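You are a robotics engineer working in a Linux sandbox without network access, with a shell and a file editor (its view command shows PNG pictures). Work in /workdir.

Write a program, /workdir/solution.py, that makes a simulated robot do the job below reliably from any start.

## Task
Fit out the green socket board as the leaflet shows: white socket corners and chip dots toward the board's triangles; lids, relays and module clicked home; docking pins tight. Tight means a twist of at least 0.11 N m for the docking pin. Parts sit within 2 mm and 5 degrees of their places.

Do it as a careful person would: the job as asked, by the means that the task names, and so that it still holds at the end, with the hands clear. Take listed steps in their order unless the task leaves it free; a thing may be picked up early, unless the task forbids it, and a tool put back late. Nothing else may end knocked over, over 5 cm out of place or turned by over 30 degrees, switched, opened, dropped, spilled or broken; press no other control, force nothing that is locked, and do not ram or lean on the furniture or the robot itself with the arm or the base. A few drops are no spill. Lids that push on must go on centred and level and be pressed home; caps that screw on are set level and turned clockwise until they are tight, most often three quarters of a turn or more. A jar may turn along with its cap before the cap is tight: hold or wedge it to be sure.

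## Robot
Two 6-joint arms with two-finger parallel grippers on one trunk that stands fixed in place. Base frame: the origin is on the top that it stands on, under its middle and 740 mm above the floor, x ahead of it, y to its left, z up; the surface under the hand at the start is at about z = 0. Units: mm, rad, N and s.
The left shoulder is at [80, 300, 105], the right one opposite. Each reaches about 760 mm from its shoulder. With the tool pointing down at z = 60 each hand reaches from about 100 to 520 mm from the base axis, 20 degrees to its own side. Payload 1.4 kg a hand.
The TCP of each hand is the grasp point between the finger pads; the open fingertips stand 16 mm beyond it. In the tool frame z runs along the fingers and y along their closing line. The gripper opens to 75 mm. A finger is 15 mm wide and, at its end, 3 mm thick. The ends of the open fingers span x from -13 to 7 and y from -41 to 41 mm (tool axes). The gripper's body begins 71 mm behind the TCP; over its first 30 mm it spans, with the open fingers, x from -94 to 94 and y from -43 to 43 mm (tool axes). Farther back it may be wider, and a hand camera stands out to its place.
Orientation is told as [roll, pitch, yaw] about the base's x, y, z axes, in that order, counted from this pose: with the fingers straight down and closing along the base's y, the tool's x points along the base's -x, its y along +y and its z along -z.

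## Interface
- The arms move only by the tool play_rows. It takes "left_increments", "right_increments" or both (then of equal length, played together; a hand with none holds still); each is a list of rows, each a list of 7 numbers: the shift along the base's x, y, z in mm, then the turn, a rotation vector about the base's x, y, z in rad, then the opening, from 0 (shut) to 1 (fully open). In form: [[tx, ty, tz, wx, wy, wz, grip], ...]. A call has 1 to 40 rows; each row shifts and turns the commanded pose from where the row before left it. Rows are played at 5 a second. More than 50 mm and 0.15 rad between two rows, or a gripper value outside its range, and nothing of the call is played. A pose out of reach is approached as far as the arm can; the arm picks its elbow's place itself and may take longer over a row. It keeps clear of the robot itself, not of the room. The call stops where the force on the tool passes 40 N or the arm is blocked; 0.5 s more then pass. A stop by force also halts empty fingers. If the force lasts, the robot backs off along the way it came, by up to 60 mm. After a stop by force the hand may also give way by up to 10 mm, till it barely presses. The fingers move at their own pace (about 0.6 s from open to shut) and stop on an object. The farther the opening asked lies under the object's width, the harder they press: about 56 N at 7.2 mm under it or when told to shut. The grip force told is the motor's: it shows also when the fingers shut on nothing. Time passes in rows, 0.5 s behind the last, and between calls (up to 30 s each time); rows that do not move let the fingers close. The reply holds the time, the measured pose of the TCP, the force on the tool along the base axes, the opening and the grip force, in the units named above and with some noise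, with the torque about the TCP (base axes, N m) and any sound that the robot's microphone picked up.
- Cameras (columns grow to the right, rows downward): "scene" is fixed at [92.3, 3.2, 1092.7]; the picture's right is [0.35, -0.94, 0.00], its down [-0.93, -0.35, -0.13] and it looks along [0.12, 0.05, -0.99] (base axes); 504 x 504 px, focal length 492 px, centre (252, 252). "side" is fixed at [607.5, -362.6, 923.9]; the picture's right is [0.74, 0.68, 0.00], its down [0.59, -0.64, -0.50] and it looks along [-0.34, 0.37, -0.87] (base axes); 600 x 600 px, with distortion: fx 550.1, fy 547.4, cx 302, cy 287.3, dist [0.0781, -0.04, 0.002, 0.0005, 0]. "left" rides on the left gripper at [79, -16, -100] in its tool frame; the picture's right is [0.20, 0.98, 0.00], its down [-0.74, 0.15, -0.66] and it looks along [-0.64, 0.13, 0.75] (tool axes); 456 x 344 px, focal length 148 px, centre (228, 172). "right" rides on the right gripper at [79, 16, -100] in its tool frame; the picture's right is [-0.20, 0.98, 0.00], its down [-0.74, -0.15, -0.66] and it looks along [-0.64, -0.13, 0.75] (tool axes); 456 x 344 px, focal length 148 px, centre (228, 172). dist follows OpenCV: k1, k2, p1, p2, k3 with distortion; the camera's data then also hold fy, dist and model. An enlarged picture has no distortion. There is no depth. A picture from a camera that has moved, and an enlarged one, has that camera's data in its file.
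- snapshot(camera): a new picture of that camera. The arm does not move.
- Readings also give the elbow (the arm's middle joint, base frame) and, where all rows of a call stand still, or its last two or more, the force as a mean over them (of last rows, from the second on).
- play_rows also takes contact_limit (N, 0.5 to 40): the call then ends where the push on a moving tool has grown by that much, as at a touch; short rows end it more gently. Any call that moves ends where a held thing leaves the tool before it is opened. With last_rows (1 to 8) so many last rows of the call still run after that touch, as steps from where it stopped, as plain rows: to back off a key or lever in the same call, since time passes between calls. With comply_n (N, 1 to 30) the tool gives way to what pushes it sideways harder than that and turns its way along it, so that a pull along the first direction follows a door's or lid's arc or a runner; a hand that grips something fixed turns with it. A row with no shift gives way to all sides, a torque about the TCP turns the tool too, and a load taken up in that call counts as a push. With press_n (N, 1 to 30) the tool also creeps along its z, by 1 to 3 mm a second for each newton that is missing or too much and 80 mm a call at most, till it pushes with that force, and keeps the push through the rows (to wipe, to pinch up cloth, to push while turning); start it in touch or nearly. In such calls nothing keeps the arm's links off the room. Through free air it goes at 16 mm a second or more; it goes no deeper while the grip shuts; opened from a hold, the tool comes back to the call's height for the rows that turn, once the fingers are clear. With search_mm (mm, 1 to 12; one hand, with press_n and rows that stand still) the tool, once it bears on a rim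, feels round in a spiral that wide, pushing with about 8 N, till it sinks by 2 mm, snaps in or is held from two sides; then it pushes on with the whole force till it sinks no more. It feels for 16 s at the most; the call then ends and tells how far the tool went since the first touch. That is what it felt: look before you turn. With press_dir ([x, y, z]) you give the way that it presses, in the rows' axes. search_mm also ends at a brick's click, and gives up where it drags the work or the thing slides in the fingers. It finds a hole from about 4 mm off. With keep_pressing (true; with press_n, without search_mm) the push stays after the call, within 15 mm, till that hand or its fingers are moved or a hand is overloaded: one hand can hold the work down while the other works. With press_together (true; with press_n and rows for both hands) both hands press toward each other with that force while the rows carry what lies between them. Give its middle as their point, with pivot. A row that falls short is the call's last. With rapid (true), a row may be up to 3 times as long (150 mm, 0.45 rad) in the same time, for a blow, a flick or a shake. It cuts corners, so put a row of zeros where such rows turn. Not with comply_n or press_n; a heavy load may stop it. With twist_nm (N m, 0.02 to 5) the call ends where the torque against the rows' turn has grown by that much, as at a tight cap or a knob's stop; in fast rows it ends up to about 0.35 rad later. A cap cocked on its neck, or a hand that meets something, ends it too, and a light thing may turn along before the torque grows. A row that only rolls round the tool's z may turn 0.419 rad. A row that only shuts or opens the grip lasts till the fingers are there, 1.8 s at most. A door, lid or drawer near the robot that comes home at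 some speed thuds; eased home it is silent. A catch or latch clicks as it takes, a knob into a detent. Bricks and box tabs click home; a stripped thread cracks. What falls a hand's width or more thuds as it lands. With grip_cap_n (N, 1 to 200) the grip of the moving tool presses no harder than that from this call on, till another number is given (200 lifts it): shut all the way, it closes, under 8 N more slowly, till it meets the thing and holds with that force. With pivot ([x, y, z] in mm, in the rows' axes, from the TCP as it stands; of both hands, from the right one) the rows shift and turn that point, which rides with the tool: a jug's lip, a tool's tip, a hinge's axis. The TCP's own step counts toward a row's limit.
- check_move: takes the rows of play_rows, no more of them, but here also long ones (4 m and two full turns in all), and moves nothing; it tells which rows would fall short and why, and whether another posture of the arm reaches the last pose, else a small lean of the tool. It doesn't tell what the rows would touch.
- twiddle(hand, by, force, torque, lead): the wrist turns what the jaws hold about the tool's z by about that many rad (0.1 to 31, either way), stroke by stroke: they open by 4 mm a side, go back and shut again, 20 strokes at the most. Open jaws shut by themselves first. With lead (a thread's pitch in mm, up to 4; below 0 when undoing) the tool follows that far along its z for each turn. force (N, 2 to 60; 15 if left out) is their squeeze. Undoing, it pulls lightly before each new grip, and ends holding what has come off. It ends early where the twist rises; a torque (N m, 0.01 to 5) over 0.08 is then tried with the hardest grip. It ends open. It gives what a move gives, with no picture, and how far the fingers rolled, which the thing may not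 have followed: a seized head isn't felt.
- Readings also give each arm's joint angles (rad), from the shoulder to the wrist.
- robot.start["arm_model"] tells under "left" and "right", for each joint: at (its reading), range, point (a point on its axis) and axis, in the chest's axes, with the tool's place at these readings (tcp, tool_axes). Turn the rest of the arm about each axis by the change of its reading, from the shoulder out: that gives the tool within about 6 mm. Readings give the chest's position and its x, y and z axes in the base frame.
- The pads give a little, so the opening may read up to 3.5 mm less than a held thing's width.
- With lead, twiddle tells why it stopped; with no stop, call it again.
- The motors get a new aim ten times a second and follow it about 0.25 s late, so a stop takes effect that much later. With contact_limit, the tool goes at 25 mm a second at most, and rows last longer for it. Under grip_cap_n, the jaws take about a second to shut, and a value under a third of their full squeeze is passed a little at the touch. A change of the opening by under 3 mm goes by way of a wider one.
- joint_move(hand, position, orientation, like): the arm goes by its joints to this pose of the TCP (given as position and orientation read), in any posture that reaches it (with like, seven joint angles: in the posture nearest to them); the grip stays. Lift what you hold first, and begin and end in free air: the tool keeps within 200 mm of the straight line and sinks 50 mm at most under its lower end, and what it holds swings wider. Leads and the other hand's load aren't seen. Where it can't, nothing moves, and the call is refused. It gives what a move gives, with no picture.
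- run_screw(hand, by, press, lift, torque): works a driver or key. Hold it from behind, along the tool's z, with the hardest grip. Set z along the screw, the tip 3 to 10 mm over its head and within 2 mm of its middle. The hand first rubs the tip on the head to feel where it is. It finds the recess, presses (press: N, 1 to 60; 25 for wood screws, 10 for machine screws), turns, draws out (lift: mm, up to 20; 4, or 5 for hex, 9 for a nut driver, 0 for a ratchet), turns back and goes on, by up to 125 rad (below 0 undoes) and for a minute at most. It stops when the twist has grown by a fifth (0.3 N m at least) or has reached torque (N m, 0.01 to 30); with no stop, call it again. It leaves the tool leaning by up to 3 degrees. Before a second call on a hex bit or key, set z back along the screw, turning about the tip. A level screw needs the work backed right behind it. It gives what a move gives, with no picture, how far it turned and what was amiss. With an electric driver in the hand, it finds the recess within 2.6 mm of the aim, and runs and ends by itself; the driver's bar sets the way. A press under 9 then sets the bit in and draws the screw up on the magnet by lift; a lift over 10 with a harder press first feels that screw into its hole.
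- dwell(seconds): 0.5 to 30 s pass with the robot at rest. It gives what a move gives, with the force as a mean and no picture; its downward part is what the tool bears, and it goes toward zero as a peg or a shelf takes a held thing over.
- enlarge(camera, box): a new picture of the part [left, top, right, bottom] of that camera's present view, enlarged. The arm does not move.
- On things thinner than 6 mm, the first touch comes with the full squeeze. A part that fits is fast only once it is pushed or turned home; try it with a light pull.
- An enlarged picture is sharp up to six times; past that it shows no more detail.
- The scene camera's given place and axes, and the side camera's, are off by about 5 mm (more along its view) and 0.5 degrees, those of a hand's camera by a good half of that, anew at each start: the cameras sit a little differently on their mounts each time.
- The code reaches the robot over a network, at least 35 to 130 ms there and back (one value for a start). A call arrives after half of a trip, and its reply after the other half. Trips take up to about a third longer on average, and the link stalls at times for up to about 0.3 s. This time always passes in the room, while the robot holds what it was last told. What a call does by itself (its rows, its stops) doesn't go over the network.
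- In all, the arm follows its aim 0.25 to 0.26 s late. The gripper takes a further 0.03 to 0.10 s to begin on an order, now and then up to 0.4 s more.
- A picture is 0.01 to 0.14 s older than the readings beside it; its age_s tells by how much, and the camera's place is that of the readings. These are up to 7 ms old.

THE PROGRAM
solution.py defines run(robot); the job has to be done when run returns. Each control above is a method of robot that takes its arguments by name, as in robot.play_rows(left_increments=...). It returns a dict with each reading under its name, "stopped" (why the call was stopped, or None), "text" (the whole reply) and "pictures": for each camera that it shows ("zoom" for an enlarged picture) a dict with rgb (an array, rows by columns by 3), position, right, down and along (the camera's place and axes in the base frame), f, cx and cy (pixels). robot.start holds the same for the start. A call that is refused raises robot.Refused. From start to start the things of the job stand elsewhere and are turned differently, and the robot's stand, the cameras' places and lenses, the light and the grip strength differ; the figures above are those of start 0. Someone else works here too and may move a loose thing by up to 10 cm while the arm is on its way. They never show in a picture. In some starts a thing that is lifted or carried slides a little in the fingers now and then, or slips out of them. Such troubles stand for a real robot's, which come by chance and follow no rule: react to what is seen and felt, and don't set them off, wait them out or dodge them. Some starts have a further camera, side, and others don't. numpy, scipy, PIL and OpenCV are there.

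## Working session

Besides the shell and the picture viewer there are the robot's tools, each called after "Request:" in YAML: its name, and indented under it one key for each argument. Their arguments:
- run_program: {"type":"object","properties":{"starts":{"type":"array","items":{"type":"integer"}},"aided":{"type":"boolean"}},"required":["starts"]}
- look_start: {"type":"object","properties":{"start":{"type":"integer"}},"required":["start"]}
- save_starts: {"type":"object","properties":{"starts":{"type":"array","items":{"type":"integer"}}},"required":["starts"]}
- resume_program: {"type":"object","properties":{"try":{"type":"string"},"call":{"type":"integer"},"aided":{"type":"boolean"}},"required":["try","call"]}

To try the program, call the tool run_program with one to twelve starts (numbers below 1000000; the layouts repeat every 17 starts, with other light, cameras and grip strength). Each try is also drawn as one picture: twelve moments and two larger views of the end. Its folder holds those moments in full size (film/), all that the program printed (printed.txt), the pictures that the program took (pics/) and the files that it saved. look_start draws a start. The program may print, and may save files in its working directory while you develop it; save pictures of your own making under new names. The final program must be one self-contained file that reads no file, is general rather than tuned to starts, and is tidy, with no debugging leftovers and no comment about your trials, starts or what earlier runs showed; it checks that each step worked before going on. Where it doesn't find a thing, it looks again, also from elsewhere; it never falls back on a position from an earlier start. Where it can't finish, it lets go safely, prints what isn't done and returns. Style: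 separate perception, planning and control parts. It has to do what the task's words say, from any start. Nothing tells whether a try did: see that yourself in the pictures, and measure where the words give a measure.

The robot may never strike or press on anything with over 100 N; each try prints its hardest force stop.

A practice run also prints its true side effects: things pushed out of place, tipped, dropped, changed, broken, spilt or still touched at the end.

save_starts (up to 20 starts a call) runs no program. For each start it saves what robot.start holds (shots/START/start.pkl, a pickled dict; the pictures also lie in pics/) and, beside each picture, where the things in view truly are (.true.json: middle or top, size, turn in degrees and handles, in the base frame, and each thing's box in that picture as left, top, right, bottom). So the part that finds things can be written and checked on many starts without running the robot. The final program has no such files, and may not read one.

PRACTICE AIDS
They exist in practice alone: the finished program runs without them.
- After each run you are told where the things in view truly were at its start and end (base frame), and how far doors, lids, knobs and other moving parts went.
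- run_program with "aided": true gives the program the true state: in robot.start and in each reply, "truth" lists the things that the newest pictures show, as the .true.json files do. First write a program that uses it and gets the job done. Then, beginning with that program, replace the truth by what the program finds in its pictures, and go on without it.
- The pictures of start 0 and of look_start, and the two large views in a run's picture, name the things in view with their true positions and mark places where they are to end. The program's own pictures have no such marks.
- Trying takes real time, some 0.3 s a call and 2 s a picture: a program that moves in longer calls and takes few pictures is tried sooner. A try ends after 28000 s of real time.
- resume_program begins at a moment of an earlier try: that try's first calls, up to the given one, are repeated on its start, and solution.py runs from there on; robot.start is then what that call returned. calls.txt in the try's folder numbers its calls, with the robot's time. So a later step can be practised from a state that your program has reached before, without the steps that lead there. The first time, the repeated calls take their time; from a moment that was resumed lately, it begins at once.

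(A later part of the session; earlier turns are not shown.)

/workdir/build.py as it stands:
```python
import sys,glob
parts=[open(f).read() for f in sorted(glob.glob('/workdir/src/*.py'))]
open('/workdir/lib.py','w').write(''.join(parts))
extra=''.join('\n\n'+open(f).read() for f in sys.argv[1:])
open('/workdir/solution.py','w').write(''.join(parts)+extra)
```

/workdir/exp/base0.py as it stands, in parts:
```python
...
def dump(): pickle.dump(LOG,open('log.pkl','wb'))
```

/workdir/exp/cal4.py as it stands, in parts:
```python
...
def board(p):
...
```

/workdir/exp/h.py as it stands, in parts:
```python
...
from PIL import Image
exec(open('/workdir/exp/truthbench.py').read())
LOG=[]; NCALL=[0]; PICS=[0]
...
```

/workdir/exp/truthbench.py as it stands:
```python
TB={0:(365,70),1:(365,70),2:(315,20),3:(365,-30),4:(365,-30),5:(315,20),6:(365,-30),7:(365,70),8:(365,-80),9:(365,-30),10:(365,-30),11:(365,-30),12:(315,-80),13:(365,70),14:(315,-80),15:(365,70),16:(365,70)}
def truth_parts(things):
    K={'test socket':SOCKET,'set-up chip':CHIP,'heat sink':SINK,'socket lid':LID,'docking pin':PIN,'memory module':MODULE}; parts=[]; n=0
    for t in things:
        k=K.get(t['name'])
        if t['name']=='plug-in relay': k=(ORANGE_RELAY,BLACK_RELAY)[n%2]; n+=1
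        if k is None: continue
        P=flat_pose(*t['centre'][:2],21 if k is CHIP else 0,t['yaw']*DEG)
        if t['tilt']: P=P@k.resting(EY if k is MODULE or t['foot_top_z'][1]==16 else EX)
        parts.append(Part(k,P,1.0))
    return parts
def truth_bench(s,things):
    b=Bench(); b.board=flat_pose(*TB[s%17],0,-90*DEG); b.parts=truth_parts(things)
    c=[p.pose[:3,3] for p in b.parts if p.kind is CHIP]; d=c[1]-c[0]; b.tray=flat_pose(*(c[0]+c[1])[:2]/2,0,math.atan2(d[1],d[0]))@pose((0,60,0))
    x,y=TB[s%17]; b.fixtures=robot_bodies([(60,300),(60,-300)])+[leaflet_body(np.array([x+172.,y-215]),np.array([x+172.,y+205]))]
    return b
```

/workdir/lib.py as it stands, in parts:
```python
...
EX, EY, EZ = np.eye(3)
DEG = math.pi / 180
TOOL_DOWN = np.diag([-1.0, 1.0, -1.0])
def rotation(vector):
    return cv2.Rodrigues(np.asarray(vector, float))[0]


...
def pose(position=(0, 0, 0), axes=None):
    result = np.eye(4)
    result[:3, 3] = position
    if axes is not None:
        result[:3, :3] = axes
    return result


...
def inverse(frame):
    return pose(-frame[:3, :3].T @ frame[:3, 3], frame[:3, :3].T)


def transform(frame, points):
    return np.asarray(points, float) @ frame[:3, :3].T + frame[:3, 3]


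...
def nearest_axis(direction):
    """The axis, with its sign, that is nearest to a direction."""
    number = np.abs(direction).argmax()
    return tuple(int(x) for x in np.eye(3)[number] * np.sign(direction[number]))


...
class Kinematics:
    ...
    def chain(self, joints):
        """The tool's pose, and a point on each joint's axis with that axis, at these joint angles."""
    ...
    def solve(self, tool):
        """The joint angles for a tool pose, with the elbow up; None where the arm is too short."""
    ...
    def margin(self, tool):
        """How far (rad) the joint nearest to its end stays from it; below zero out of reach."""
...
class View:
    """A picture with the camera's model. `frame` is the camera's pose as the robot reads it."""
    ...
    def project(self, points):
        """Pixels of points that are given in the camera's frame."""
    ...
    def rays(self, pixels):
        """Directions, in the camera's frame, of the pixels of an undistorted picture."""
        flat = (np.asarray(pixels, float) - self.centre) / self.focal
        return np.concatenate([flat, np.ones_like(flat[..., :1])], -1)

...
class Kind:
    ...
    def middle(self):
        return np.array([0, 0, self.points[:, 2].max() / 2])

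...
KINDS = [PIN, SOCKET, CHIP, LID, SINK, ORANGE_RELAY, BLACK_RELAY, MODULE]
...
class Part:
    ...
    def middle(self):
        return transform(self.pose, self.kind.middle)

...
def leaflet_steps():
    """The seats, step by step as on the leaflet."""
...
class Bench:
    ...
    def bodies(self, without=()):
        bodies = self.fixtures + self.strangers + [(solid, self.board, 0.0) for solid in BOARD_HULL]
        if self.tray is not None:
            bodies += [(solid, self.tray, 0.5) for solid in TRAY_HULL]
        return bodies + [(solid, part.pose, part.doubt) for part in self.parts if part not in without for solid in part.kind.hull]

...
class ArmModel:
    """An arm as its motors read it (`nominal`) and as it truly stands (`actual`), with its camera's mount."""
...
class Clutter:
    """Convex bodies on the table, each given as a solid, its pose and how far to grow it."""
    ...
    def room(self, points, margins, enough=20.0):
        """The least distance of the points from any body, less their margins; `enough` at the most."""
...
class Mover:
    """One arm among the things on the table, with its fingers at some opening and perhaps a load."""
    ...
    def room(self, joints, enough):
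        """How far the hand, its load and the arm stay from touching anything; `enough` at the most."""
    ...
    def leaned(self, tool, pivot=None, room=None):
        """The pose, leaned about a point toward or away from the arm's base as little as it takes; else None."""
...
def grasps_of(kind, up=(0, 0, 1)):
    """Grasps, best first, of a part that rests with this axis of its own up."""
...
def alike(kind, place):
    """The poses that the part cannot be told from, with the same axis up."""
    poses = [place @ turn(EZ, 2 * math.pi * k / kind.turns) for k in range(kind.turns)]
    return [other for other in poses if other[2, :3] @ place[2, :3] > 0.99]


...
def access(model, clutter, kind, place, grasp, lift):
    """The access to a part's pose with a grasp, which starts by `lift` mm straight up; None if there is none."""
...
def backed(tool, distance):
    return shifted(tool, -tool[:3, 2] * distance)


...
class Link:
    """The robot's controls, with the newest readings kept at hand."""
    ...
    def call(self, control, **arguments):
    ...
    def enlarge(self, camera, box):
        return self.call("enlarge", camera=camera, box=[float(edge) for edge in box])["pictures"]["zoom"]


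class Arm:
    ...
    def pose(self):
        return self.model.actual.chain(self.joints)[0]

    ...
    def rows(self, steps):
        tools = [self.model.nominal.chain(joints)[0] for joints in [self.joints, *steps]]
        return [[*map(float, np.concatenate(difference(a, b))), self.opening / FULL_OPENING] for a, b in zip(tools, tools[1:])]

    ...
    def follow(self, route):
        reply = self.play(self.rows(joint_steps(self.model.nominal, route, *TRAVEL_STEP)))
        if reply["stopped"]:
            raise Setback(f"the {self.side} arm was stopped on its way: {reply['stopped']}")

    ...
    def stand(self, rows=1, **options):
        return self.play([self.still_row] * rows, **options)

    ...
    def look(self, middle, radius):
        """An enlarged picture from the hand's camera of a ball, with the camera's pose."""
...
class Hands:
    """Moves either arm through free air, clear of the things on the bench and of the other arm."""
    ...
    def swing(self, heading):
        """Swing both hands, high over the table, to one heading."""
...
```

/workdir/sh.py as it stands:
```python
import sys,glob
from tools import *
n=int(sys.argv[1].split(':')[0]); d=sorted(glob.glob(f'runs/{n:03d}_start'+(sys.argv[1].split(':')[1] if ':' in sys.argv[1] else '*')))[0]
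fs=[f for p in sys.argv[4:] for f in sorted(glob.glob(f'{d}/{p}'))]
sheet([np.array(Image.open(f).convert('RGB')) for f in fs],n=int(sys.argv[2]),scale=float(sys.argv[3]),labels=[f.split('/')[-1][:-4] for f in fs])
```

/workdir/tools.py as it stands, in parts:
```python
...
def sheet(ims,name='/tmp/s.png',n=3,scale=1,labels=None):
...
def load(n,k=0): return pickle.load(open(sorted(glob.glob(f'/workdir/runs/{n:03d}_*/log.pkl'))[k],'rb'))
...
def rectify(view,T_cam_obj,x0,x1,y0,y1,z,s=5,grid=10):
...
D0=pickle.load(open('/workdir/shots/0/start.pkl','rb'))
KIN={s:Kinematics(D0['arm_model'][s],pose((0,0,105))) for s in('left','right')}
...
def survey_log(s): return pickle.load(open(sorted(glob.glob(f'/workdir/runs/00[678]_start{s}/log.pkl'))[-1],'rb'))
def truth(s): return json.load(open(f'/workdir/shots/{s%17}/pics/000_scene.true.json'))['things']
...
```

View /tmp/s.png

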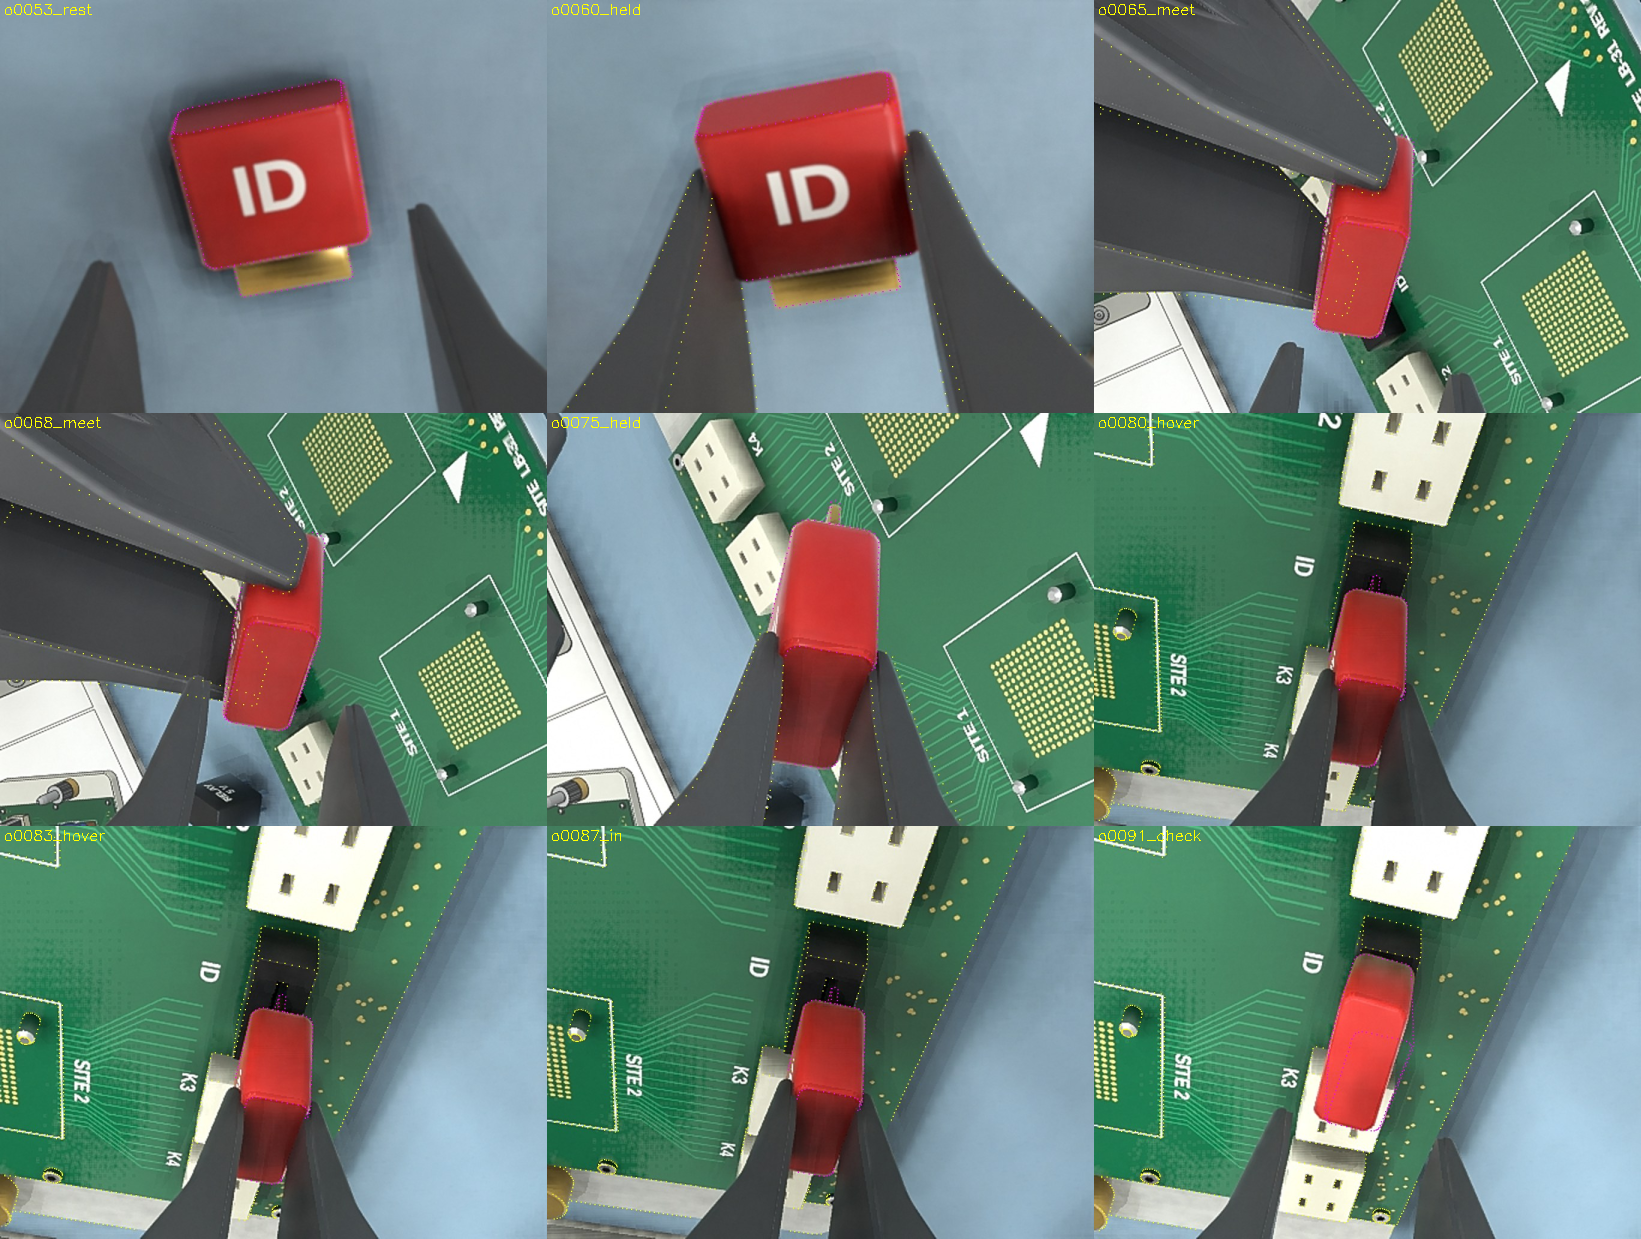

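```bash
cd /workdir
cat > exp/plan2.py <<'EOF'
from tools import *
import collections
exec(open('exp/truthbench.py').read())
ims=[]
for s,xy in [(1,(512,-42)),(2,(463,-149)),(8,(248,-419)),(13,(612,-199)),(8,(124,-335)),(9,(595,-244))]:
    b=truth_bench(s,truth(s)); M=[ArmModel(D0,x) for x in('left','right')]
    p=min(b.parts,key=lambda p:np.linalg.norm(p.middle[:2]-xy))
    order=[KINDS.index(q.kind) for q in b.parts]
    for st in leaflet_steps():
        if st[0].kind is p.kind: break
        for seat in st:
            q=[q for q in b.parts if q.kind is seat.kind and not q.mounted][0]; q.pose=b.board@seat.place; q.mounted=True
    cl=Clutter(b.bodies([p])); print(s,p.kind.name,p.middle.round(),'axes',p.pose[:2,:3].T.round(2).tolist())
    for m in M:
        C=collections.Counter(); best=(-9,)
        for g in grasps_of(p.kind,nearest_axis(p.pose[2,:3])):
            for pl in alike(p.kind,p.pose):
                T=pl@g.tool; mg=m.actual.margin(T)
                if mg<.07: C['reach']+=1; continue
                r=Mover(m,cl,g.width+4.4,tips_on_table=True).room(m.actual.solve(T),3)
                if r>best[0]: best=(round(r,1),g.width,T[:3,2].round(2),round(mg,2))
                C['room' if r<0 else 'ok' if access(m,cl,p.kind,pl,g,8) else 'clear']+=1
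        print('   ',m.side,dict(C),best)
    L=survey_log(s); v=View(L[0 if xy[1]<-300 else 1]['pic']); ims.append(rectify(v,inverse(v.frame),xy[0]-110,xy[0]+110,xy[1]-110,xy[1]+110,5,2,50))
sheet(ims)
EOF
./py exp/plan2.py
```

```text
1 module [512. -42.   6.] axes [[-0.64, -0.77], [0.0, -0.0], [-0.77, 0.64]]
    left {'reach': 143, 'ok': 5, 'room': 18} (3, 26, array([ 0.31, -0.26, -0.91]), np.float64(0.17))
    right {'reach': 101, 'room': 60, 'clear': 5} (3, 26, array([ 0.31, -0.26, -0.91]), np.float64(0.12))
2 module [ 463. -149.    6.] axes [[-0.96, -0.29], [0.0, -0.0], [-0.29, 0.96]]
    left {'reach': 153, 'ok': 7, 'room': 6} (3, 26, array([ 0.15, -0.51, -0.85]), np.float64(0.1))
    right {'room': 123, 'ok': 26, 'clear': 5, 'reach': 12} (3, 26, array([ 0.04, -0.13, -0.99]), np.float64(0.37))
8 module [ 248. -419.    6.] axes [[0.0, -1.0], [0.0, 0.0], [-1.0, -0.0]]
    left {'reach': 166} (-9,)
    right {'reach': 76, 'room': 90} (np.float64(-3.0), 26, array([-0.41, -0.  , -0.91]), np.float64(0.31))
13 module [ 612. -199.    6.] axes [[-0.71, -0.71], [0.0, -0.0], [-0.71, 0.71]]
    left {'reach': 166} (-9,)
    right {'reach': 151, 'room': 15} (-9,)
8 black relay [ 124. -335.    8.] axes [[-0.05, 1.0], [-0.0, -0.0], [1.0, 0.05]]
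    left {'reach': 228} (-9,)
    right {'room': 124, 'reach': 104} (np.float64(-4.4), 22, array([-0.53, -0.03, -0.85]), np.float64(0.35))
9 black relay [ 595. -244.   16.] axes [[0.53, 0.85], [-0.85, 0.53], [0.0, 0.0]]
    left {'reach': 932} (-9,)
    right {'reach': 796, 'room': 136} (np.float64(-7.4), 16, array([ 0.39,  0.63, -0.67]), np.float64(0.43))
```

View /tmp/s.png

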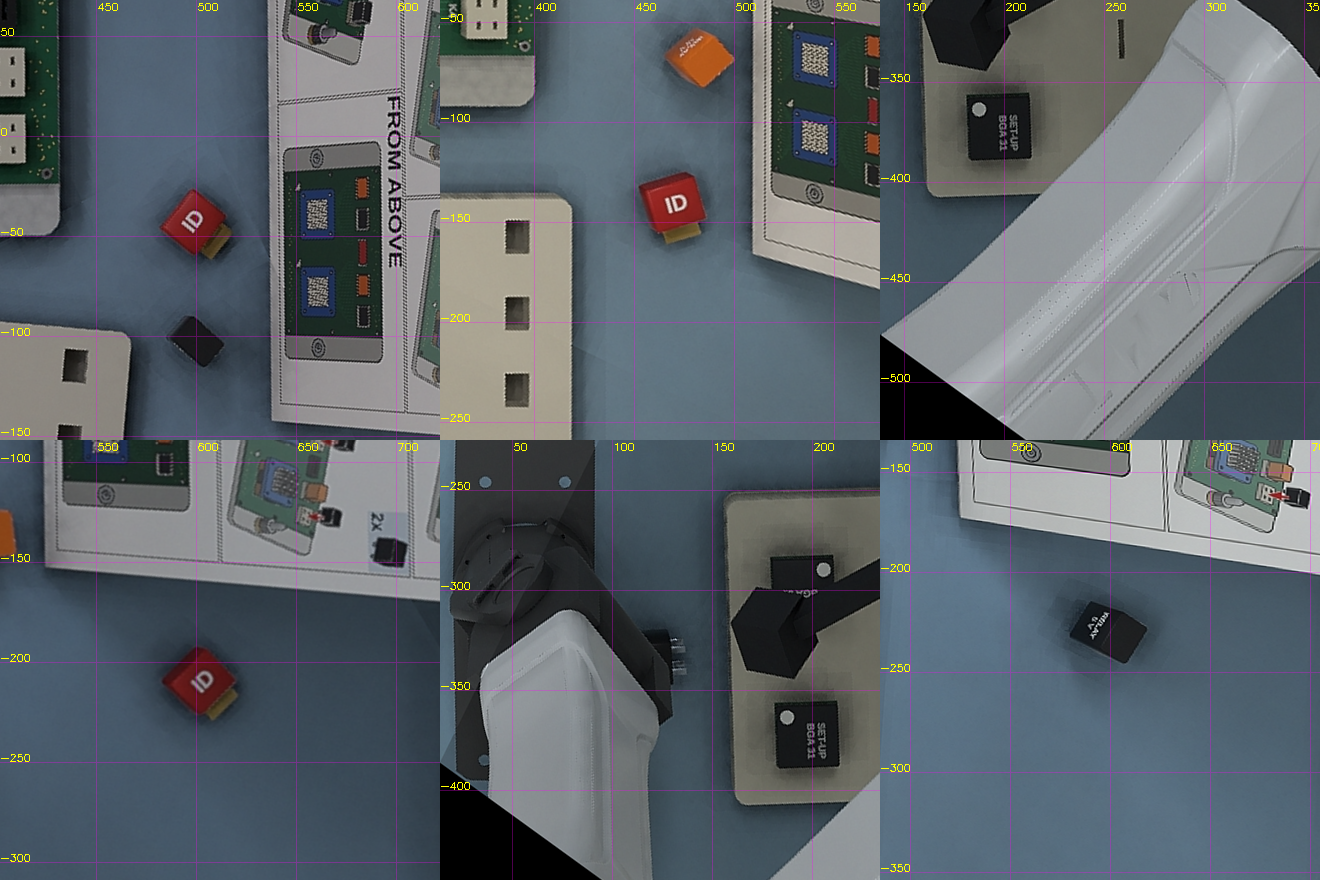

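```bash
cd /workdir && cat > exp/e6.py <<'EOF'
def run(robot):
    import json
    link=Link(robot); b=truth_bench(8,json.load(open('/workdir/shots/8/pics/000_scene.true.json'))['things']); hands=Hands(link,b); arm=hands.arms['right']
    p=min(b.parts,key=lambda p:np.linalg.norm(p.middle[:2]-(124,-335))); b.parts.remove(p)
    hands.swing(-38*DEG); m=Mover(arm.model,Clutter(b.bodies()),30,tips_on_table=True); seen=set()
    for lean in (16,24,28,32,36,40,48):
      for yaw in (0,-20,20,60,-60,90,-90):
        T=pose((122,-335,17),rotation(EY*lean*DEG)@rotation(EZ*yaw*DEG)@TOOL_DOWN)
        if arm.model.nominal.margin(T)<0: continue
        arm.opening=30; rows=arm.rows([arm.model.nominal.solve(x) for x in (pose((250,-335,120),T[:3,:3]),backed(T,60),backed(T,30),T)])
        r=link.call('check_move',right_increments=rows); t=r['text']
        print(lean,yaw,'%.0f'%m.room(arm.model.nominal.solve(T),10),'%.2f'%arm.model.nominal.margin(T),t[:110].replace('\n',' ') if t not in seen else '='+t[:20]); seen.add(t)
    for k,box_ in enumerate([None]):
        v,c=hands.arms['left'].look(np.array([60,-300,60.]),150); Image.fromarray(v.rgb).save('foot.png')
        hands.swing(40*DEG); w=View(robot.start['pictures']['scene']); u=w.project(transform(inverse(w.frame),[80,-310,40]))
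        Image.fromarray(link.enlarge('scene',[u[0]-50,u[1]-50,u[0]+50,u[1]+50])['rgb']).save('foot2.png')
EOF
python3 build.py exp/h.py exp/w1.py exp/e6.py
```

```text
(no output)
```

Request:
run_program:
  starts: [8]

```text
start 8: the program crashed; ended at 9 s after 53 calls; force stops 0; side effects: none; picture: runs/016_start8/film.png
truly, at the start (base frame, mm): test socket middle [218.0, -96.0, 8.0], turned -9.0 degrees; set-up chip middle [196.0, -294.0, 23.0], turned -178.0 degrees; heat sink middle [494.0, -215.0, 14.0], turned 156.0 degrees; test socket middle [478.0, 234.0, 8.0], turned 172.0 degrees; set-up chip middle [198.0, -366.0, 23.0], turned -88.0 degrees; heat sink middle [66.0, 76.0, 14.0], turned -22.0 degrees; socket lid middle [418.0, 89.0, 9.0], turned 18.0 degrees; docking pin middle [161.0, -127.0, 26.0], turned -175.0 degrees; socket lid middle [351.0, 203.0, 9.0], turned -93.0 degrees; docking pin middle [475.0, -298.0, 26.0], turned 179.0 degrees; plug-in relay middle [255.0, -200.0, 16.0], turned -12.0 degrees; plug-in relay middle [217.0, -188.0, 16.0], turned -88.0 degrees; plug-in relay middle [491.0, -367.0, 16.0], turned 44.0 degrees; plug-in relay middle [124.0, -335.0, 8.0], turned 93.0 degrees; memory module middle [248.0, -419.0, 6.0], turned -90.0 degrees; thumb nut middle [381.0, 345.0, 17.0], turned -90.0 degrees
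truly, at the end (base frame, mm): test socket middle [218.0, -96.0, 8.0], turned -9.0 degrees; set-up chip middle [196.0, -294.0, 23.0], turned -178.0 degrees; heat sink middle [494.0, -215.0, 14.0], turned 156.0 degrees; test socket middle [478.0, 234.0, 8.0], turned 172.0 degrees; set-up chip middle [198.0, -366.0, 23.0], turned -88.0 degrees; heat sink middle [66.0, 76.0, 14.0], turned -22.0 degrees; socket lid middle [418.0, 89.0, 9.0], turned 18.0 degrees; docking pin middle [161.0, -127.0, 26.0], turned -175.0 degrees; socket lid middle [351.0, 203.0, 9.0], turned -93.0 degrees; docking pin middle [475.0, -298.0, 26.0], turned 179.0 degrees; plug-in relay middle [255.0, -200.0, 16.0], turned -12.0 degrees; plug-in relay middle [217.0, -188.0, 16.0], turned -88.0 degrees; plug-in relay middle [491.0, -367.0, 16.0], turned 44.0 degrees; plug-in relay middle [124.0, -335.0, 8.0], turned 93.0 degrees; memory module middle [248.0, -419.0, 6.0], turned -90.0 degrees; suction cup middle [329.0, 429.0, 21.0], turned -90.0 degrees
ow 1: joint 4 at its end (1 is at the shoulder); short by 98.0 m
40 -90 -6 0.27 right hand would fall short: row 1, 2, 3, 4 (row 1: joint 4 at its end (1 is at the shoulder); short by 111.0 
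48 0 -29 0.31 right hand would fall short: row 1, 2, 4 (row 1: joint 4 at its end (1 is at the shoulder); short by 114.0 mm 
48 -20 -34 0.30 right hand would fall short: row 1, 2 (row 1: joint 4 at its end (1 is at the shoulder); short by 117.0 mm and
48 20 -34 0.30 right hand would fall short: row 1, 2 (row 1: joint 4 at its end (1 is at the shoulder); short by 115.0 mm and
48 60 -19 0.26 right hand would fall short: row 1, 2, 4 (row 1: joint 4 at its end (1 is at the shoulder); short by 110.0 mm 
48 -60 -19 0.27 right hand would fall short: row 1, 2, 4 (row 1: joint 4 at its end (1 is at the shoulder); short by 120.0 mm 
48 90 -8 0.20 right hand would fall short: row 1, 2, 4 (row 1: joint 4 at its end (1 is at the shoulder); short by 108.0 mm 
48 -90 -8 0.21 right hand would fall short: row 1, 2, 4 (row 1: joint 4 at its end (1 is at the shoulder); short by 122.0 mm 
Traceback (most recent call last):
  File "solution.py", line 1427, in call
    reply = getattr(self.robot, control)(**arguments)
Refused: 505.9214558947368 is not a number from 0 to 504

The above exception was the direct cause of the following exception:

Traceback (most recent call last):
  File "solution.py", line 1780, in run
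    Image.fromarray(link.enlarge('scene',[u[0]-50,u[1]-50,u[0]+50,u[1]+50])['rgb']).save('foot2.png')
                    ~~~~~~~~~~~~^^^^^^^^^^^^^^^^^^^^^^^^^^^^^^^^^^^^^^^^^^^
  File "solution.py", line 1435, in enlarge
    return self.call("enlarge", camera=camera, box=[float(edge) for edge in box])["pictures"]["zoom"]
           ~~~~~~~~~^^^^^^^^^^^^^^^^^^^^^^^^^^^^^^^^^^^^^^^^^^^^^^^^^^^^^^^^^^^^^
  File "solution.py", line 1634, in _counted
    return _call(self,control,**a)
  File "solution.py", line 1429, in call
    raise Setback(f"{control} was refused: {refusal}") from refusal
<run_path>.Setback: enlarge was refused: 505.9214558947368 is not a number from 0 to 504
```

```bash
cd /workdir && python3 - <<'EOF'
p='exp/e6.py'; s=open(p).read()
s=s.replace("(pose((250,-335,120),T[:3,:3]),backed(T,60),backed(T,30),T)","(T,)").replace("t[:110].replace('\\n',' ') if t not in seen else '='+t[:20]","r.get('right hand would fall short',t)[:75]")
s=s.replace("(16,24,28,32,36,40,48)","(8,16,24,32,40)").replace("(0,-20,20,60,-60,90,-90)","(0,20,60,90,-90)").replace("[u[0]-50,u[1]-50,u[0]+50,u[1]+50]","[404,u[1]-50,504,u[1]+50]")
open(p,'w').write(s)
EOF
python3 build.py exp/h.py exp/w1.py exp/e6.py
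```

```text
(no output)
```

Request:
run_program:
  starts: [8]

```text
start 8: the program ran to its end; ended at 8 s after 29 calls; force stops 0; side effects: none; picture: runs/017_start8/film.png
truly, at the start (base frame, mm): test socket middle [218.0, -96.0, 8.0], turned -9.0 degrees; set-up chip middle [196.0, -294.0, 23.0], turned -178.0 degrees; heat sink middle [494.0, -215.0, 14.0], turned 156.0 degrees; test socket middle [478.0, 234.0, 8.0], turned 172.0 degrees; set-up chip middle [198.0, -366.0, 23.0], turned -88.0 degrees; heat sink middle [66.0, 76.0, 14.0], turned -22.0 degrees; socket lid middle [418.0, 89.0, 9.0], turned 18.0 degrees; docking pin middle [161.0, -127.0, 26.0], turned -175.0 degrees; socket lid middle [351.0, 203.0, 9.0], turned -93.0 degrees; docking pin middle [475.0, -298.0, 26.0], turned 179.0 degrees; plug-in relay middle [255.0, -200.0, 16.0], turned -12.0 degrees; plug-in relay middle [217.0, -188.0, 16.0], turned -88.0 degrees; plug-in relay middle [491.0, -367.0, 16.0], turned 44.0 degrees; plug-in relay middle [124.0, -335.0, 8.0], turned 93.0 degrees; memory module middle [248.0, -419.0, 6.0], turned -90.0 degrees; thumb nut middle [381.0, 345.0, 17.0], turned -90.0 degrees
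truly, at the end (base frame, mm): test socket middle [218.0, -96.0, 8.0], turned -9.0 degrees; set-up chip middle [196.0, -294.0, 23.0], turned -178.0 degrees; heat sink middle [494.0, -215.0, 14.0], turned 156.0 degrees; test socket middle [478.0, 234.0, 8.0], turned 172.0 degrees; set-up chip middle [198.0, -366.0, 23.0], turned -88.0 degrees; heat sink middle [66.0, 76.0, 14.0], turned -22.0 degrees; socket lid middle [418.0, 89.0, 9.0], turned 18.0 degrees; docking pin middle [161.0, -127.0, 26.0], turned -175.0 degrees; socket lid middle [351.0, 203.0, 9.0], turned -93.0 degrees; docking pin middle [475.0, -298.0, 26.0], turned 179.0 degrees; plug-in relay middle [255.0, -200.0, 16.0], turned -12.0 degrees; plug-in relay middle [217.0, -188.0, 16.0], turned -88.0 degrees; plug-in relay middle [491.0, -367.0, 16.0], turned 44.0 degrees; plug-in relay middle [124.0, -335.0, 8.0], turned 93.0 degrees; memory module middle [248.0, -419.0, 6.0], turned -90.0 degrees; suction cup middle [329.0, 429.0, 21.0], turned -90.0 degrees
8 0 -34 0.42 row 1 (row 1: the arm would meet the robot's body; short by 109.0 mm and 0.
8 20 -21 0.41 row 1 (row 1: the arm would meet the robot's body; short by 116.0 mm and 0.
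8 60 -28 0.36 row 1 (row 1: the arm would meet the robot's body; short by 109.0 mm and 0.
8 90 -47 0.27 row 1 (row 1: the arm would meet the robot's body; short by 97.0 mm and 0.3
8 -90 -31 0.40 row 1 (row 1: the arm would meet the robot's body; short by 94.0 mm and 0.9
16 0 -26 0.45 row 1 (row 1: the arm would meet the robot's body; short by 101.0 mm and 0.
16 20 -19 0.43 row 1 (row 1: the arm would meet the robot's body; short by 109.0 mm and 0.
16 60 -29 0.37 row 1 (row 1: the arm would meet the robot's body; short by 88.0 mm and 0.1
16 90 -39 0.28 row 1 (row 1: the arm would meet the robot's body; short by 92.0 mm and 0.3
16 -90 -31 0.38 row 1 (row 1: the arm would meet the robot's body; short by 89.0 mm and 0.8
24 0 -20 0.43 row 1 (row 1: the arm would meet the robot's body; short by 97.0 mm and 0.3
24 20 -12 0.42 row 1 (row 1: the arm would meet the robot's body; short by 99.0 mm and 0.2
24 60 -24 0.36 row 1 (row 1: the arm would meet the robot's body; short by 69.0 mm and 0.1
24 90 -26 0.28 row 1 (row 1: the arm would meet the robot's body; short by 90.0 mm and 0.3
24 -90 -25 0.35 row 1 (row 1: the arm would meet the robot's body; short by 83.0 mm and 0.8
32 0 -17 0.39 row 1 (row 1: the arm would meet the robot's body; short by 89.0 mm and 0.3
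32 20 -10 0.38 row 1 (row 1: the arm would meet the robot's body; short by 86.0 mm and 0.2
32 60 -16 0.33 row 1 (row 1: the arm would meet the robot's body; short by 63.0 mm and 0.1
32 90 -13 0.26 row 1 (row 1: the arm would meet the robot's body; short by 84.0 mm and 0.3
32 -90 -16 0.31 row 1 (row 1: the arm would meet the robot's body; short by 76.0 mm and 0.7
40 0 -15 0.35 row 1 (row 1: the arm would meet the robot's body; short by 82.0 mm and 0.3
40 20 -20 0.35 row 1 (row 1: the arm would meet the robot's body; short by 70.0 mm and 0.2
40 60 -10 0.30 row 1 (row 1: the arm would meet the robot's body; short by 59.0 mm and 0.2
40 90 -6 0.23 row 1 (row 1: the arm would meet the robot's body; short by 81.0 mm and 0.4
40 -90 -6 0.27 row 1 (row 1: the arm would meet the robot's body; short by 68.0 mm and 0.6
```

```bash
cd /workdir && ./py sh.py 17 2 1.3 'foot*.png'
```

```text
(no output)
```

View /tmp/s.png

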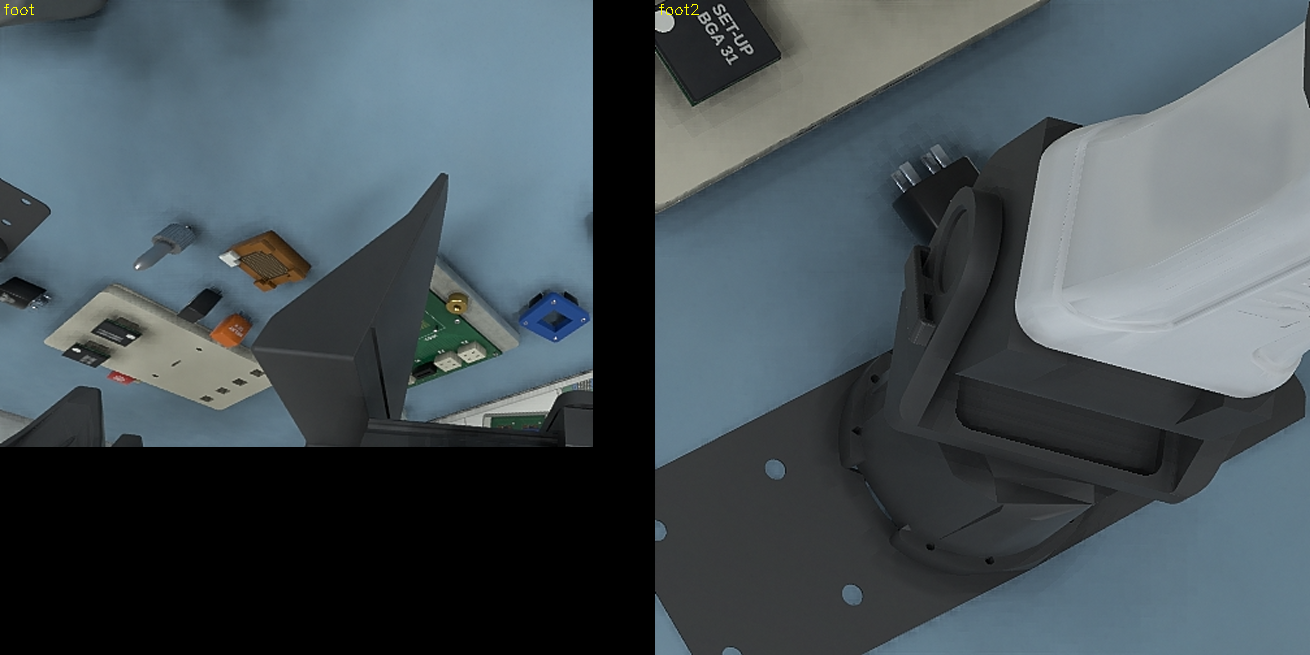

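```bash
cd /workdir && cat > exp/e6.py <<'EOF'
import re
def run(robot):
    link=Link(robot); hands=Hands(link,Bench()); arm=hands.arms['right']; K=arm.model.nominal; hands.swing(28*DEG); arm.opening=30; D=[]
    print(K.base)
    def ray(poses):
        qs=[K.solve(T) if K.margin(T)>.03 else None for T in poses]; n=next((i for i,q in enumerate(qs) if q is None and any(x is not None for x in qs[:i])),len(qs))
        qs=[q for q in qs[:n] if q is not None]
        if not qs: return
        via=[K.solve(Mover(arm.model,Clutter([]),30).leaned(pose((280,-300,150),TOOL_DOWN)))]
        r=link.call('check_move',right_increments=arm.rows(via+qs)); t=r.get('right hand would fall short','')
        bad=[int(x)-2 for x in re.findall(r'\d+',t.split('(')[0])]
        D.append(dict(qs=qs,bad=bad,text=r['text']))
    for h in (-80,-45,-20,0,30,60,80):
      for lean,bank in ((0,0),(-25,0),(-45,0),(-65,0),(25,0),(0,30),(0,-30),(0,50),(0,-50)):
        for roll in (0,50,-50,100,-100):
            R=rotation(EZ*h*DEG)@rotation(-EY*lean*DEG)@rotation(EX*bank*DEG)@rotation(EZ*roll*DEG)@TOOL_DOWN
            ray([pose([*(K.base+r*np.array([math.cos(h*DEG),math.sin(h*DEG)])),14],R) for r in range(300,30,-8)])
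            if D: D[-1].setdefault('key',(h,lean,bank,roll))
    for tgt in ((0,0),(0,100),(40,300),(0,-100)):
      for lean in (0,25,50):
        for roll in (0,70,-70):
          for off in (-60,0,60):
            P=[np.array([x,tgt[1]+off,14.]) for x in range(260,-40,-8)]
            hs=[math.atan2(*(p[:2]-K.base)[::-1]) for p in P]
            ray([pose(p,rotation(EZ*h)@rotation(-EY*lean*DEG)@rotation(EZ*roll*DEG)@TOOL_DOWN) for p,h in zip(P,hs)])
            if D: D[-1].setdefault('key',('y',tgt[1]+off,lean,roll))
    pickle.dump(dict(D=D,left=hands.arms['left'].joints,start=robot.start),open('log.pkl','wb'))
EOF
python3 build.py exp/h.py exp/w1.py exp/e6.py
```

```text
(no output)
```

Request:
run_program:
  starts: [8]

```text
start 8: the program ran to its end; ended at 35 s after 397 calls; force stops 0; side effects: none; picture: runs/018_start8/film.png
truly, at the start (base frame, mm): test socket middle [218.0, -96.0, 8.0], turned -9.0 degrees; set-up chip middle [196.0, -294.0, 23.0], turned -178.0 degrees; heat sink middle [494.0, -215.0, 14.0], turned 156.0 degrees; test socket middle [478.0, 234.0, 8.0], turned 172.0 degrees; set-up chip middle [198.0, -366.0, 23.0], turned -88.0 degrees; heat sink middle [66.0, 76.0, 14.0], turned -22.0 degrees; socket lid middle [418.0, 89.0, 9.0], turned 18.0 degrees; docking pin middle [161.0, -127.0, 26.0], turned -175.0 degrees; socket lid middle [351.0, 203.0, 9.0], turned -93.0 degrees; docking pin middle [475.0, -298.0, 26.0], turned 179.0 degrees; plug-in relay middle [255.0, -200.0, 16.0], turned -12.0 degrees; plug-in relay middle [217.0, -188.0, 16.0], turned -88.0 degrees; plug-in relay middle [491.0, -367.0, 16.0], turned 44.0 degrees; plug-in relay middle [124.0, -335.0, 8.0], turned 93.0 degrees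; memory module middle [248.0, -419.0, 6.0], turned -90.0 degrees; thumb nut middle [381.0, 345.0, 17.0], turned -90.0 degrees
truly, at the end (base frame, mm): test socket middle [218.0, -96.0, 8.0], turned -9.0 degrees; set-up chip middle [196.0, -294.0, 23.0], turned -178.0 degrees; heat sink middle [494.0, -215.0, 14.0], turned 156.0 degrees; test socket middle [478.0, 234.0, 8.0], turned 172.0 degrees; set-up chip middle [198.0, -366.0, 23.0], turned -88.0 degrees; heat sink middle [66.0, 76.0, 14.0], turned -22.0 degrees; socket lid middle [418.0, 89.0, 9.0], turned 18.0 degrees; docking pin middle [161.0, -127.0, 26.0], turned -175.0 degrees; socket lid middle [351.0, 203.0, 9.0], turned -93.0 degrees; docking pin middle [475.0, -298.0, 26.0], turned 179.0 degrees; plug-in relay middle [255.0, -200.0, 16.0], turned -12.0 degrees; plug-in relay middle [217.0, -188.0, 16.0], turned -88.0 degrees; plug-in relay middle [491.0, -367.0, 16.0], turned 44.0 degrees; plug-in relay middle [124.0, -335.0, 8.0], turned 93.0 degrees; memory module middle [248.0, -419.0, 6.0], turned -90.0 degrees; suction cup middle [329.0, 387.0, 21.0], turned -90.0 degrees
[  60. -300.]
```

```bash
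cd /workdir && cat > exp/k1.py <<'EOF'
from tools import *
import collections,re
L=load(18); K=KIN['right']; R=collections.defaultdict(list)
print(collections.Counter(x for d in L['D'] for x in re.findall(r'row \d+: ([^;]*);',d['text'])))
for d in L['D']:
    b=[x for x in d['bad'] if x>=0]; q=d['qs'][b[0]-1 if b and b[0]>0 else 0 if b else -1]; T=K.chain(q)[0]
    v=T[0,3] if d['key'][0]=='y' else np.linalg.norm(T[:2,3]-K.base)
    R[d['key'][:-1] if d['key'][0]=='y' else d['key'][:1]].append((d['key'],'%.0f%s'%(v,'!' if b and b[0]==0 else '' if b else '*')))
for k,v in R.items():
    if k[0]=='y': continue
    G=collections.defaultdict(list)
    for key,x in v: G[key[1:3]].append(x)
    print(k,' | '.join(f'{a},{b}: '+' '.join(x) for (a,b),x in G.items()))
print([ (k[1:],[x for _,x in v]) for k,v in R.items() if k[0]=='y'])
print(L['D'][0]['text'])
EOF
./py exp/k1.py
```

```text
Counter({"the arm would meet the robot's body": 353, 'joint 6 at its end (1 is at the shoulder)': 11, 'the arm would meet the other arm': 8, 'joint 4 at its end (1 is at the shoulder)': 6})
(-80,) 0,0: 164 132 156 164 172 | -25,0: 116 132 140 148 300! | -45,0: 92 132 140 148 188! | -65,0: 124! 108! 108! 84! 84! | 25,0: 204 156 180 196 300! | 0,30: 156 148 140 188* 300! | 0,-30: 124 156 156 164 188* | 0,50: 116 156 124 300! | 0,-50: 116 148 156 156
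(-45,) 0,0: 172 124 140 140 164 | -25,0: 116 84 124 116 132 | -45,0: 84 76 116 116 116 | -65,0: 76 76 108! 84! 84! | 25,0: 204 164 172 164 188 | 0,30: 156 124 140 188* 164 | 0,-30: 124 156 124 116 188* | 0,50: 116 116 132 164 | 0,-50: 100 148 116 100
(-20,) 0,0: 164 124 108 132 132 | -25,0: 116 84 84 100 100 | -45,0: 76 76 76 84 84 | -65,0: 52 68 84 84 84! | 25,0: 204 164 140 148 164 | 0,30: 156 116 116 188* 140 | 0,-30: 124 156 116 116 188* | 0,50: 108 116 124 140 | 0,-50: 100 148 108 100
(0,) 0,0: 164 124 108 132 132 | -25,0: 116 84 76 108 108 | -45,0: 76 76 76 84 84 | -65,0: 52 76 76 84! 84! | 25,0: 204 164 124 148 148 | 0,30: 156 124 108 188* 124 | 0,-30: 124 156 116 124 188* | 0,50: 116 116 124 116 | 0,-50: 124 148 108 116
(30,) 0,0: 164 124 108 148 132 | -25,0: 116 100 76 108 100 | -45,0: 76 100 76 92 92 | -65,0: 60 100 68 84! 84 | 25,0: 204 164 124 180 148 | 0,30: 156 124 108 188* 124 | 0,-30: 124 156 116 156 188* | 0,50: 116 108 124 100 | 0,-50: 156 148 108 148
(60,) 0,0: 164 156 108 172 164 | -25,0: 116 140 76 148 140 | -45,0: 100 140 76 132 140 | -65,0: 84 108! 76 84! 84! | 25,0: 204 180 124 204 188 | 0,30: 156 148 108 188* 140 | 0,-30: 116 156 124 204 188* | 0,50: 116 140 124 132 | 0,-50: 180 244 140 292
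(80,) 0,0: 164 300! 140 300! 172 | -25,0: 252 300! 132 300! 252 | -45,0: 204! 204! 132 188! 188! | -65,0: 124! 108! 108! 84! 84! | 25,0: 204 300! 164 300! 204 | 0,30: 156 164 108 188* 172 | 0,-30: 300! 300! 300! 300! 300! | 0,50: 124 156 124 164 | 0,-50: 300! 300! 300! 300!
[((-60, 0), ['100', '116', '76']), ((0, 0), ['108', '148', '116']), ((60, 0), ['68', '108', '44']), ((-60, 25), ['92', '100', '68']), ((0, 25), ['116', '164', '68']), ((60, 25), ['92', '148', '132']), ((-60, 50), ['156', '52', '68']), ((0, 50), ['116', '180', '76']), ((60, 50), ['124', '172', '156']), ((40, 0), ['92', '124', '84']), ((100, 0), ['36', '44', '4']), ((160, 0), ['124!', '156', '124']), ((40, 25), ['108', '164', '132']), ((100, 25), ['60', '100', '28']), ((160, 25), ['132', '116', '108']), ((40, 50), ['124', '180', '148']), ((100, 50), ['76', '140', '148']), ((160, 50), ['92', '92', '108']), ((240, 25), ['180', '228', '140']), ((300, 25), ['76!', '68!']), ((240, 50), ['172', '228', '124']), ((300, 50), ['188', '220', '156']), ((360, 50), ['180', '236', '244']), ((-160, 0), ['148', '140', '116']), ((-100, 0), ['84', '92', '36']), ((-40, 0), ['108', '132', '76']), ((-160, 25), ['204', '172', '132']), ((-100, 25), ['76', '-36*', '-20']), ((-40, 25), ['100', '116', '76']), ((-160, 50), ['244', '260*', '260*']), ((-100, 50), ['212', '196*', '196*']), ((-40, 50), ['92', '60', '76'])]
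right hand would fall short: row 20, 21, 22, 23, 24, 25, 26, 27, 28, 29, 30, 31, 32, 33, 34, 35 (row 20: the arm would meet the robot's body; short by 9.0 mm and 0.0 rad; no clear posture reaches the last pose from here)
```

```bash
cd /workdir
cat > exp/e6.py <<'EOF'
import re
def run(robot):
    link=Link(robot); hands=Hands(link,Bench()); arm=hands.arms['right']; K=arm.model.nominal; hands.swing(28*DEG); arm.opening=36
    via=[K.solve(pose((280,-330,120),TOOL_DOWN))]
    for z in (14,28):
      for y in (-335,-350):
        for lean in (28,34,40,46):
            out=[]
            for yaw in (-40,-20,-10,0,10,20):
                xs=list(range(200,100,-3)); qs=[K.solve(pose((x,y,z),rotation(EZ*yaw*DEG)@rotation(EY*lean*DEG)@TOOL_DOWN)) for x in xs]
                t=link.call('check_move',right_increments=arm.rows(via+qs)).get('right hand would fall short','')
                bad=[int(x)-2 for x in re.findall(r'\d+',t.split('(')[0])]; out.append(xs[bad[0]-1] if bad else 100)
            print(z,y,lean,out)
    w=View(robot.start['pictures']['scene']); D=[]
    for op in (20,):
        arm.opening=op; arm.follow([arm.joints,K.solve(pose((300,-150,250),TOOL_DOWN))])
        for R in (rotation(EX*90*DEG)@rotation(EZ*0)@TOOL_DOWN,rotation(-EY*90*DEG)@rotation(EZ*90*DEG)@TOOL_DOWN,rotation(-EY*90*DEG)@TOOL_DOWN):
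            T=pose((380,-60,330),R)
            if K.margin(T)<.02: print('no',K.margin(T)); continue
            arm.follow([arm.joints,K.solve(T)]); arm.stand()
            u=w.project(transform(inverse(w.frame),transform(T,[-20,0,-60]))); u=np.clip(u,85,419)
            D.append(dict(pic=link.enlarge('scene',[u[0]-85,u[1]-85,u[0]+85,u[1]+85]),T=arm.pose,w=arm.width))
    pickle.dump(D,open('log.pkl','wb'))
EOF
python3 build.py exp/h.py exp/w1.py exp/e6.py
```

```text
(no output)
```

Request:
run_program:
  starts: [8]

```text
start 8: the program ran to its end; ended at 27 s after 107 calls; force stops 0; side effects: none; picture: runs/019_start8/film.png
truly, at the start (base frame, mm): test socket middle [218.0, -96.0, 8.0], turned -9.0 degrees; set-up chip middle [196.0, -294.0, 23.0], turned -178.0 degrees; heat sink middle [494.0, -215.0, 14.0], turned 156.0 degrees; test socket middle [478.0, 234.0, 8.0], turned 172.0 degrees; set-up chip middle [198.0, -366.0, 23.0], turned -88.0 degrees; heat sink middle [66.0, 76.0, 14.0], turned -22.0 degrees; socket lid middle [418.0, 89.0, 9.0], turned 18.0 degrees; docking pin middle [161.0, -127.0, 26.0], turned -175.0 degrees; socket lid middle [351.0, 203.0, 9.0], turned -93.0 degrees; docking pin middle [475.0, -298.0, 26.0], turned 179.0 degrees; plug-in relay middle [255.0, -200.0, 16.0], turned -12.0 degrees; plug-in relay middle [217.0, -188.0, 16.0], turned -88.0 degrees; plug-in relay middle [491.0, -367.0, 16.0], turned 44.0 degrees; plug-in relay middle [124.0, -335.0, 8.0], turned 93.0 degrees; memory module middle [248.0, -419.0, 6.0], turned -90.0 degrees; thumb nut middle [381.0, 345.0, 17.0], turned -90.0 degrees
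truly, at the end (base frame, mm): test socket middle [218.0, -96.0, 8.0], turned -9.0 degrees; set-up chip middle [196.0, -294.0, 23.0], turned -178.0 degrees; heat sink middle [494.0, -215.0, 14.0], turned 156.0 degrees; test socket middle [478.0, 234.0, 8.0], turned 172.0 degrees; set-up chip middle [198.0, -366.0, 23.0], turned -88.0 degrees; heat sink middle [66.0, 76.0, 14.0], turned -22.0 degrees; socket lid middle [418.0, 89.0, 9.0], turned 18.0 degrees; docking pin middle [161.0, -127.0, 26.0], turned -175.0 degrees; socket lid middle [351.0, 203.0, 9.0], turned -93.0 degrees; docking pin middle [475.0, -298.0, 26.0], turned 179.0 degrees; plug-in relay middle [255.0, -200.0, 16.0], turned -12.0 degrees; plug-in relay middle [217.0, -188.0, 16.0], turned -88.0 degrees; plug-in relay middle [491.0, -367.0, 16.0], turned 44.0 degrees; plug-in relay middle [124.0, -335.0, 8.0], turned 93.0 degrees; memory module middle [248.0, -419.0, 6.0], turned -90.0 degrees; suction cup middle [329.0, 387.0, 21.0], turned -90.0 degrees
14 -335 28 [143, 161, 167, 170, 170, 170]
14 -335 34 [137, 149, 155, 155, 158, 161]
14 -335 40 [128, 140, 143, 146, 146, 152]
14 -335 46 [125, 128, 131, 134, 137, 143]
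14 -350 28 [146, 158, 161, 161, 164, 164]
14 -350 34 [137, 146, 149, 149, 152, 155]
14 -350 40 [125, 134, 137, 140, 143, 146]
14 -350 46 [119, 122, 125, 128, 134, 140]
28 -335 28 [140, 158, 161, 161, 164, 164]
28 -335 34 [134, 146, 149, 152, 152, 155]
28 -335 40 [134, 137, 140, 140, 143, 146]
28 -335 46 [134, 131, 134, 134, 134, 140]
28 -350 28 [143, 155, 155, 155, 158, 158]
28 -350 34 [134, 143, 143, 146, 149, 149]
28 -350 40 [134, 131, 134, 134, 140, 143]
28 -350 46 [134, 122, 125, 125, 131, 137]
```

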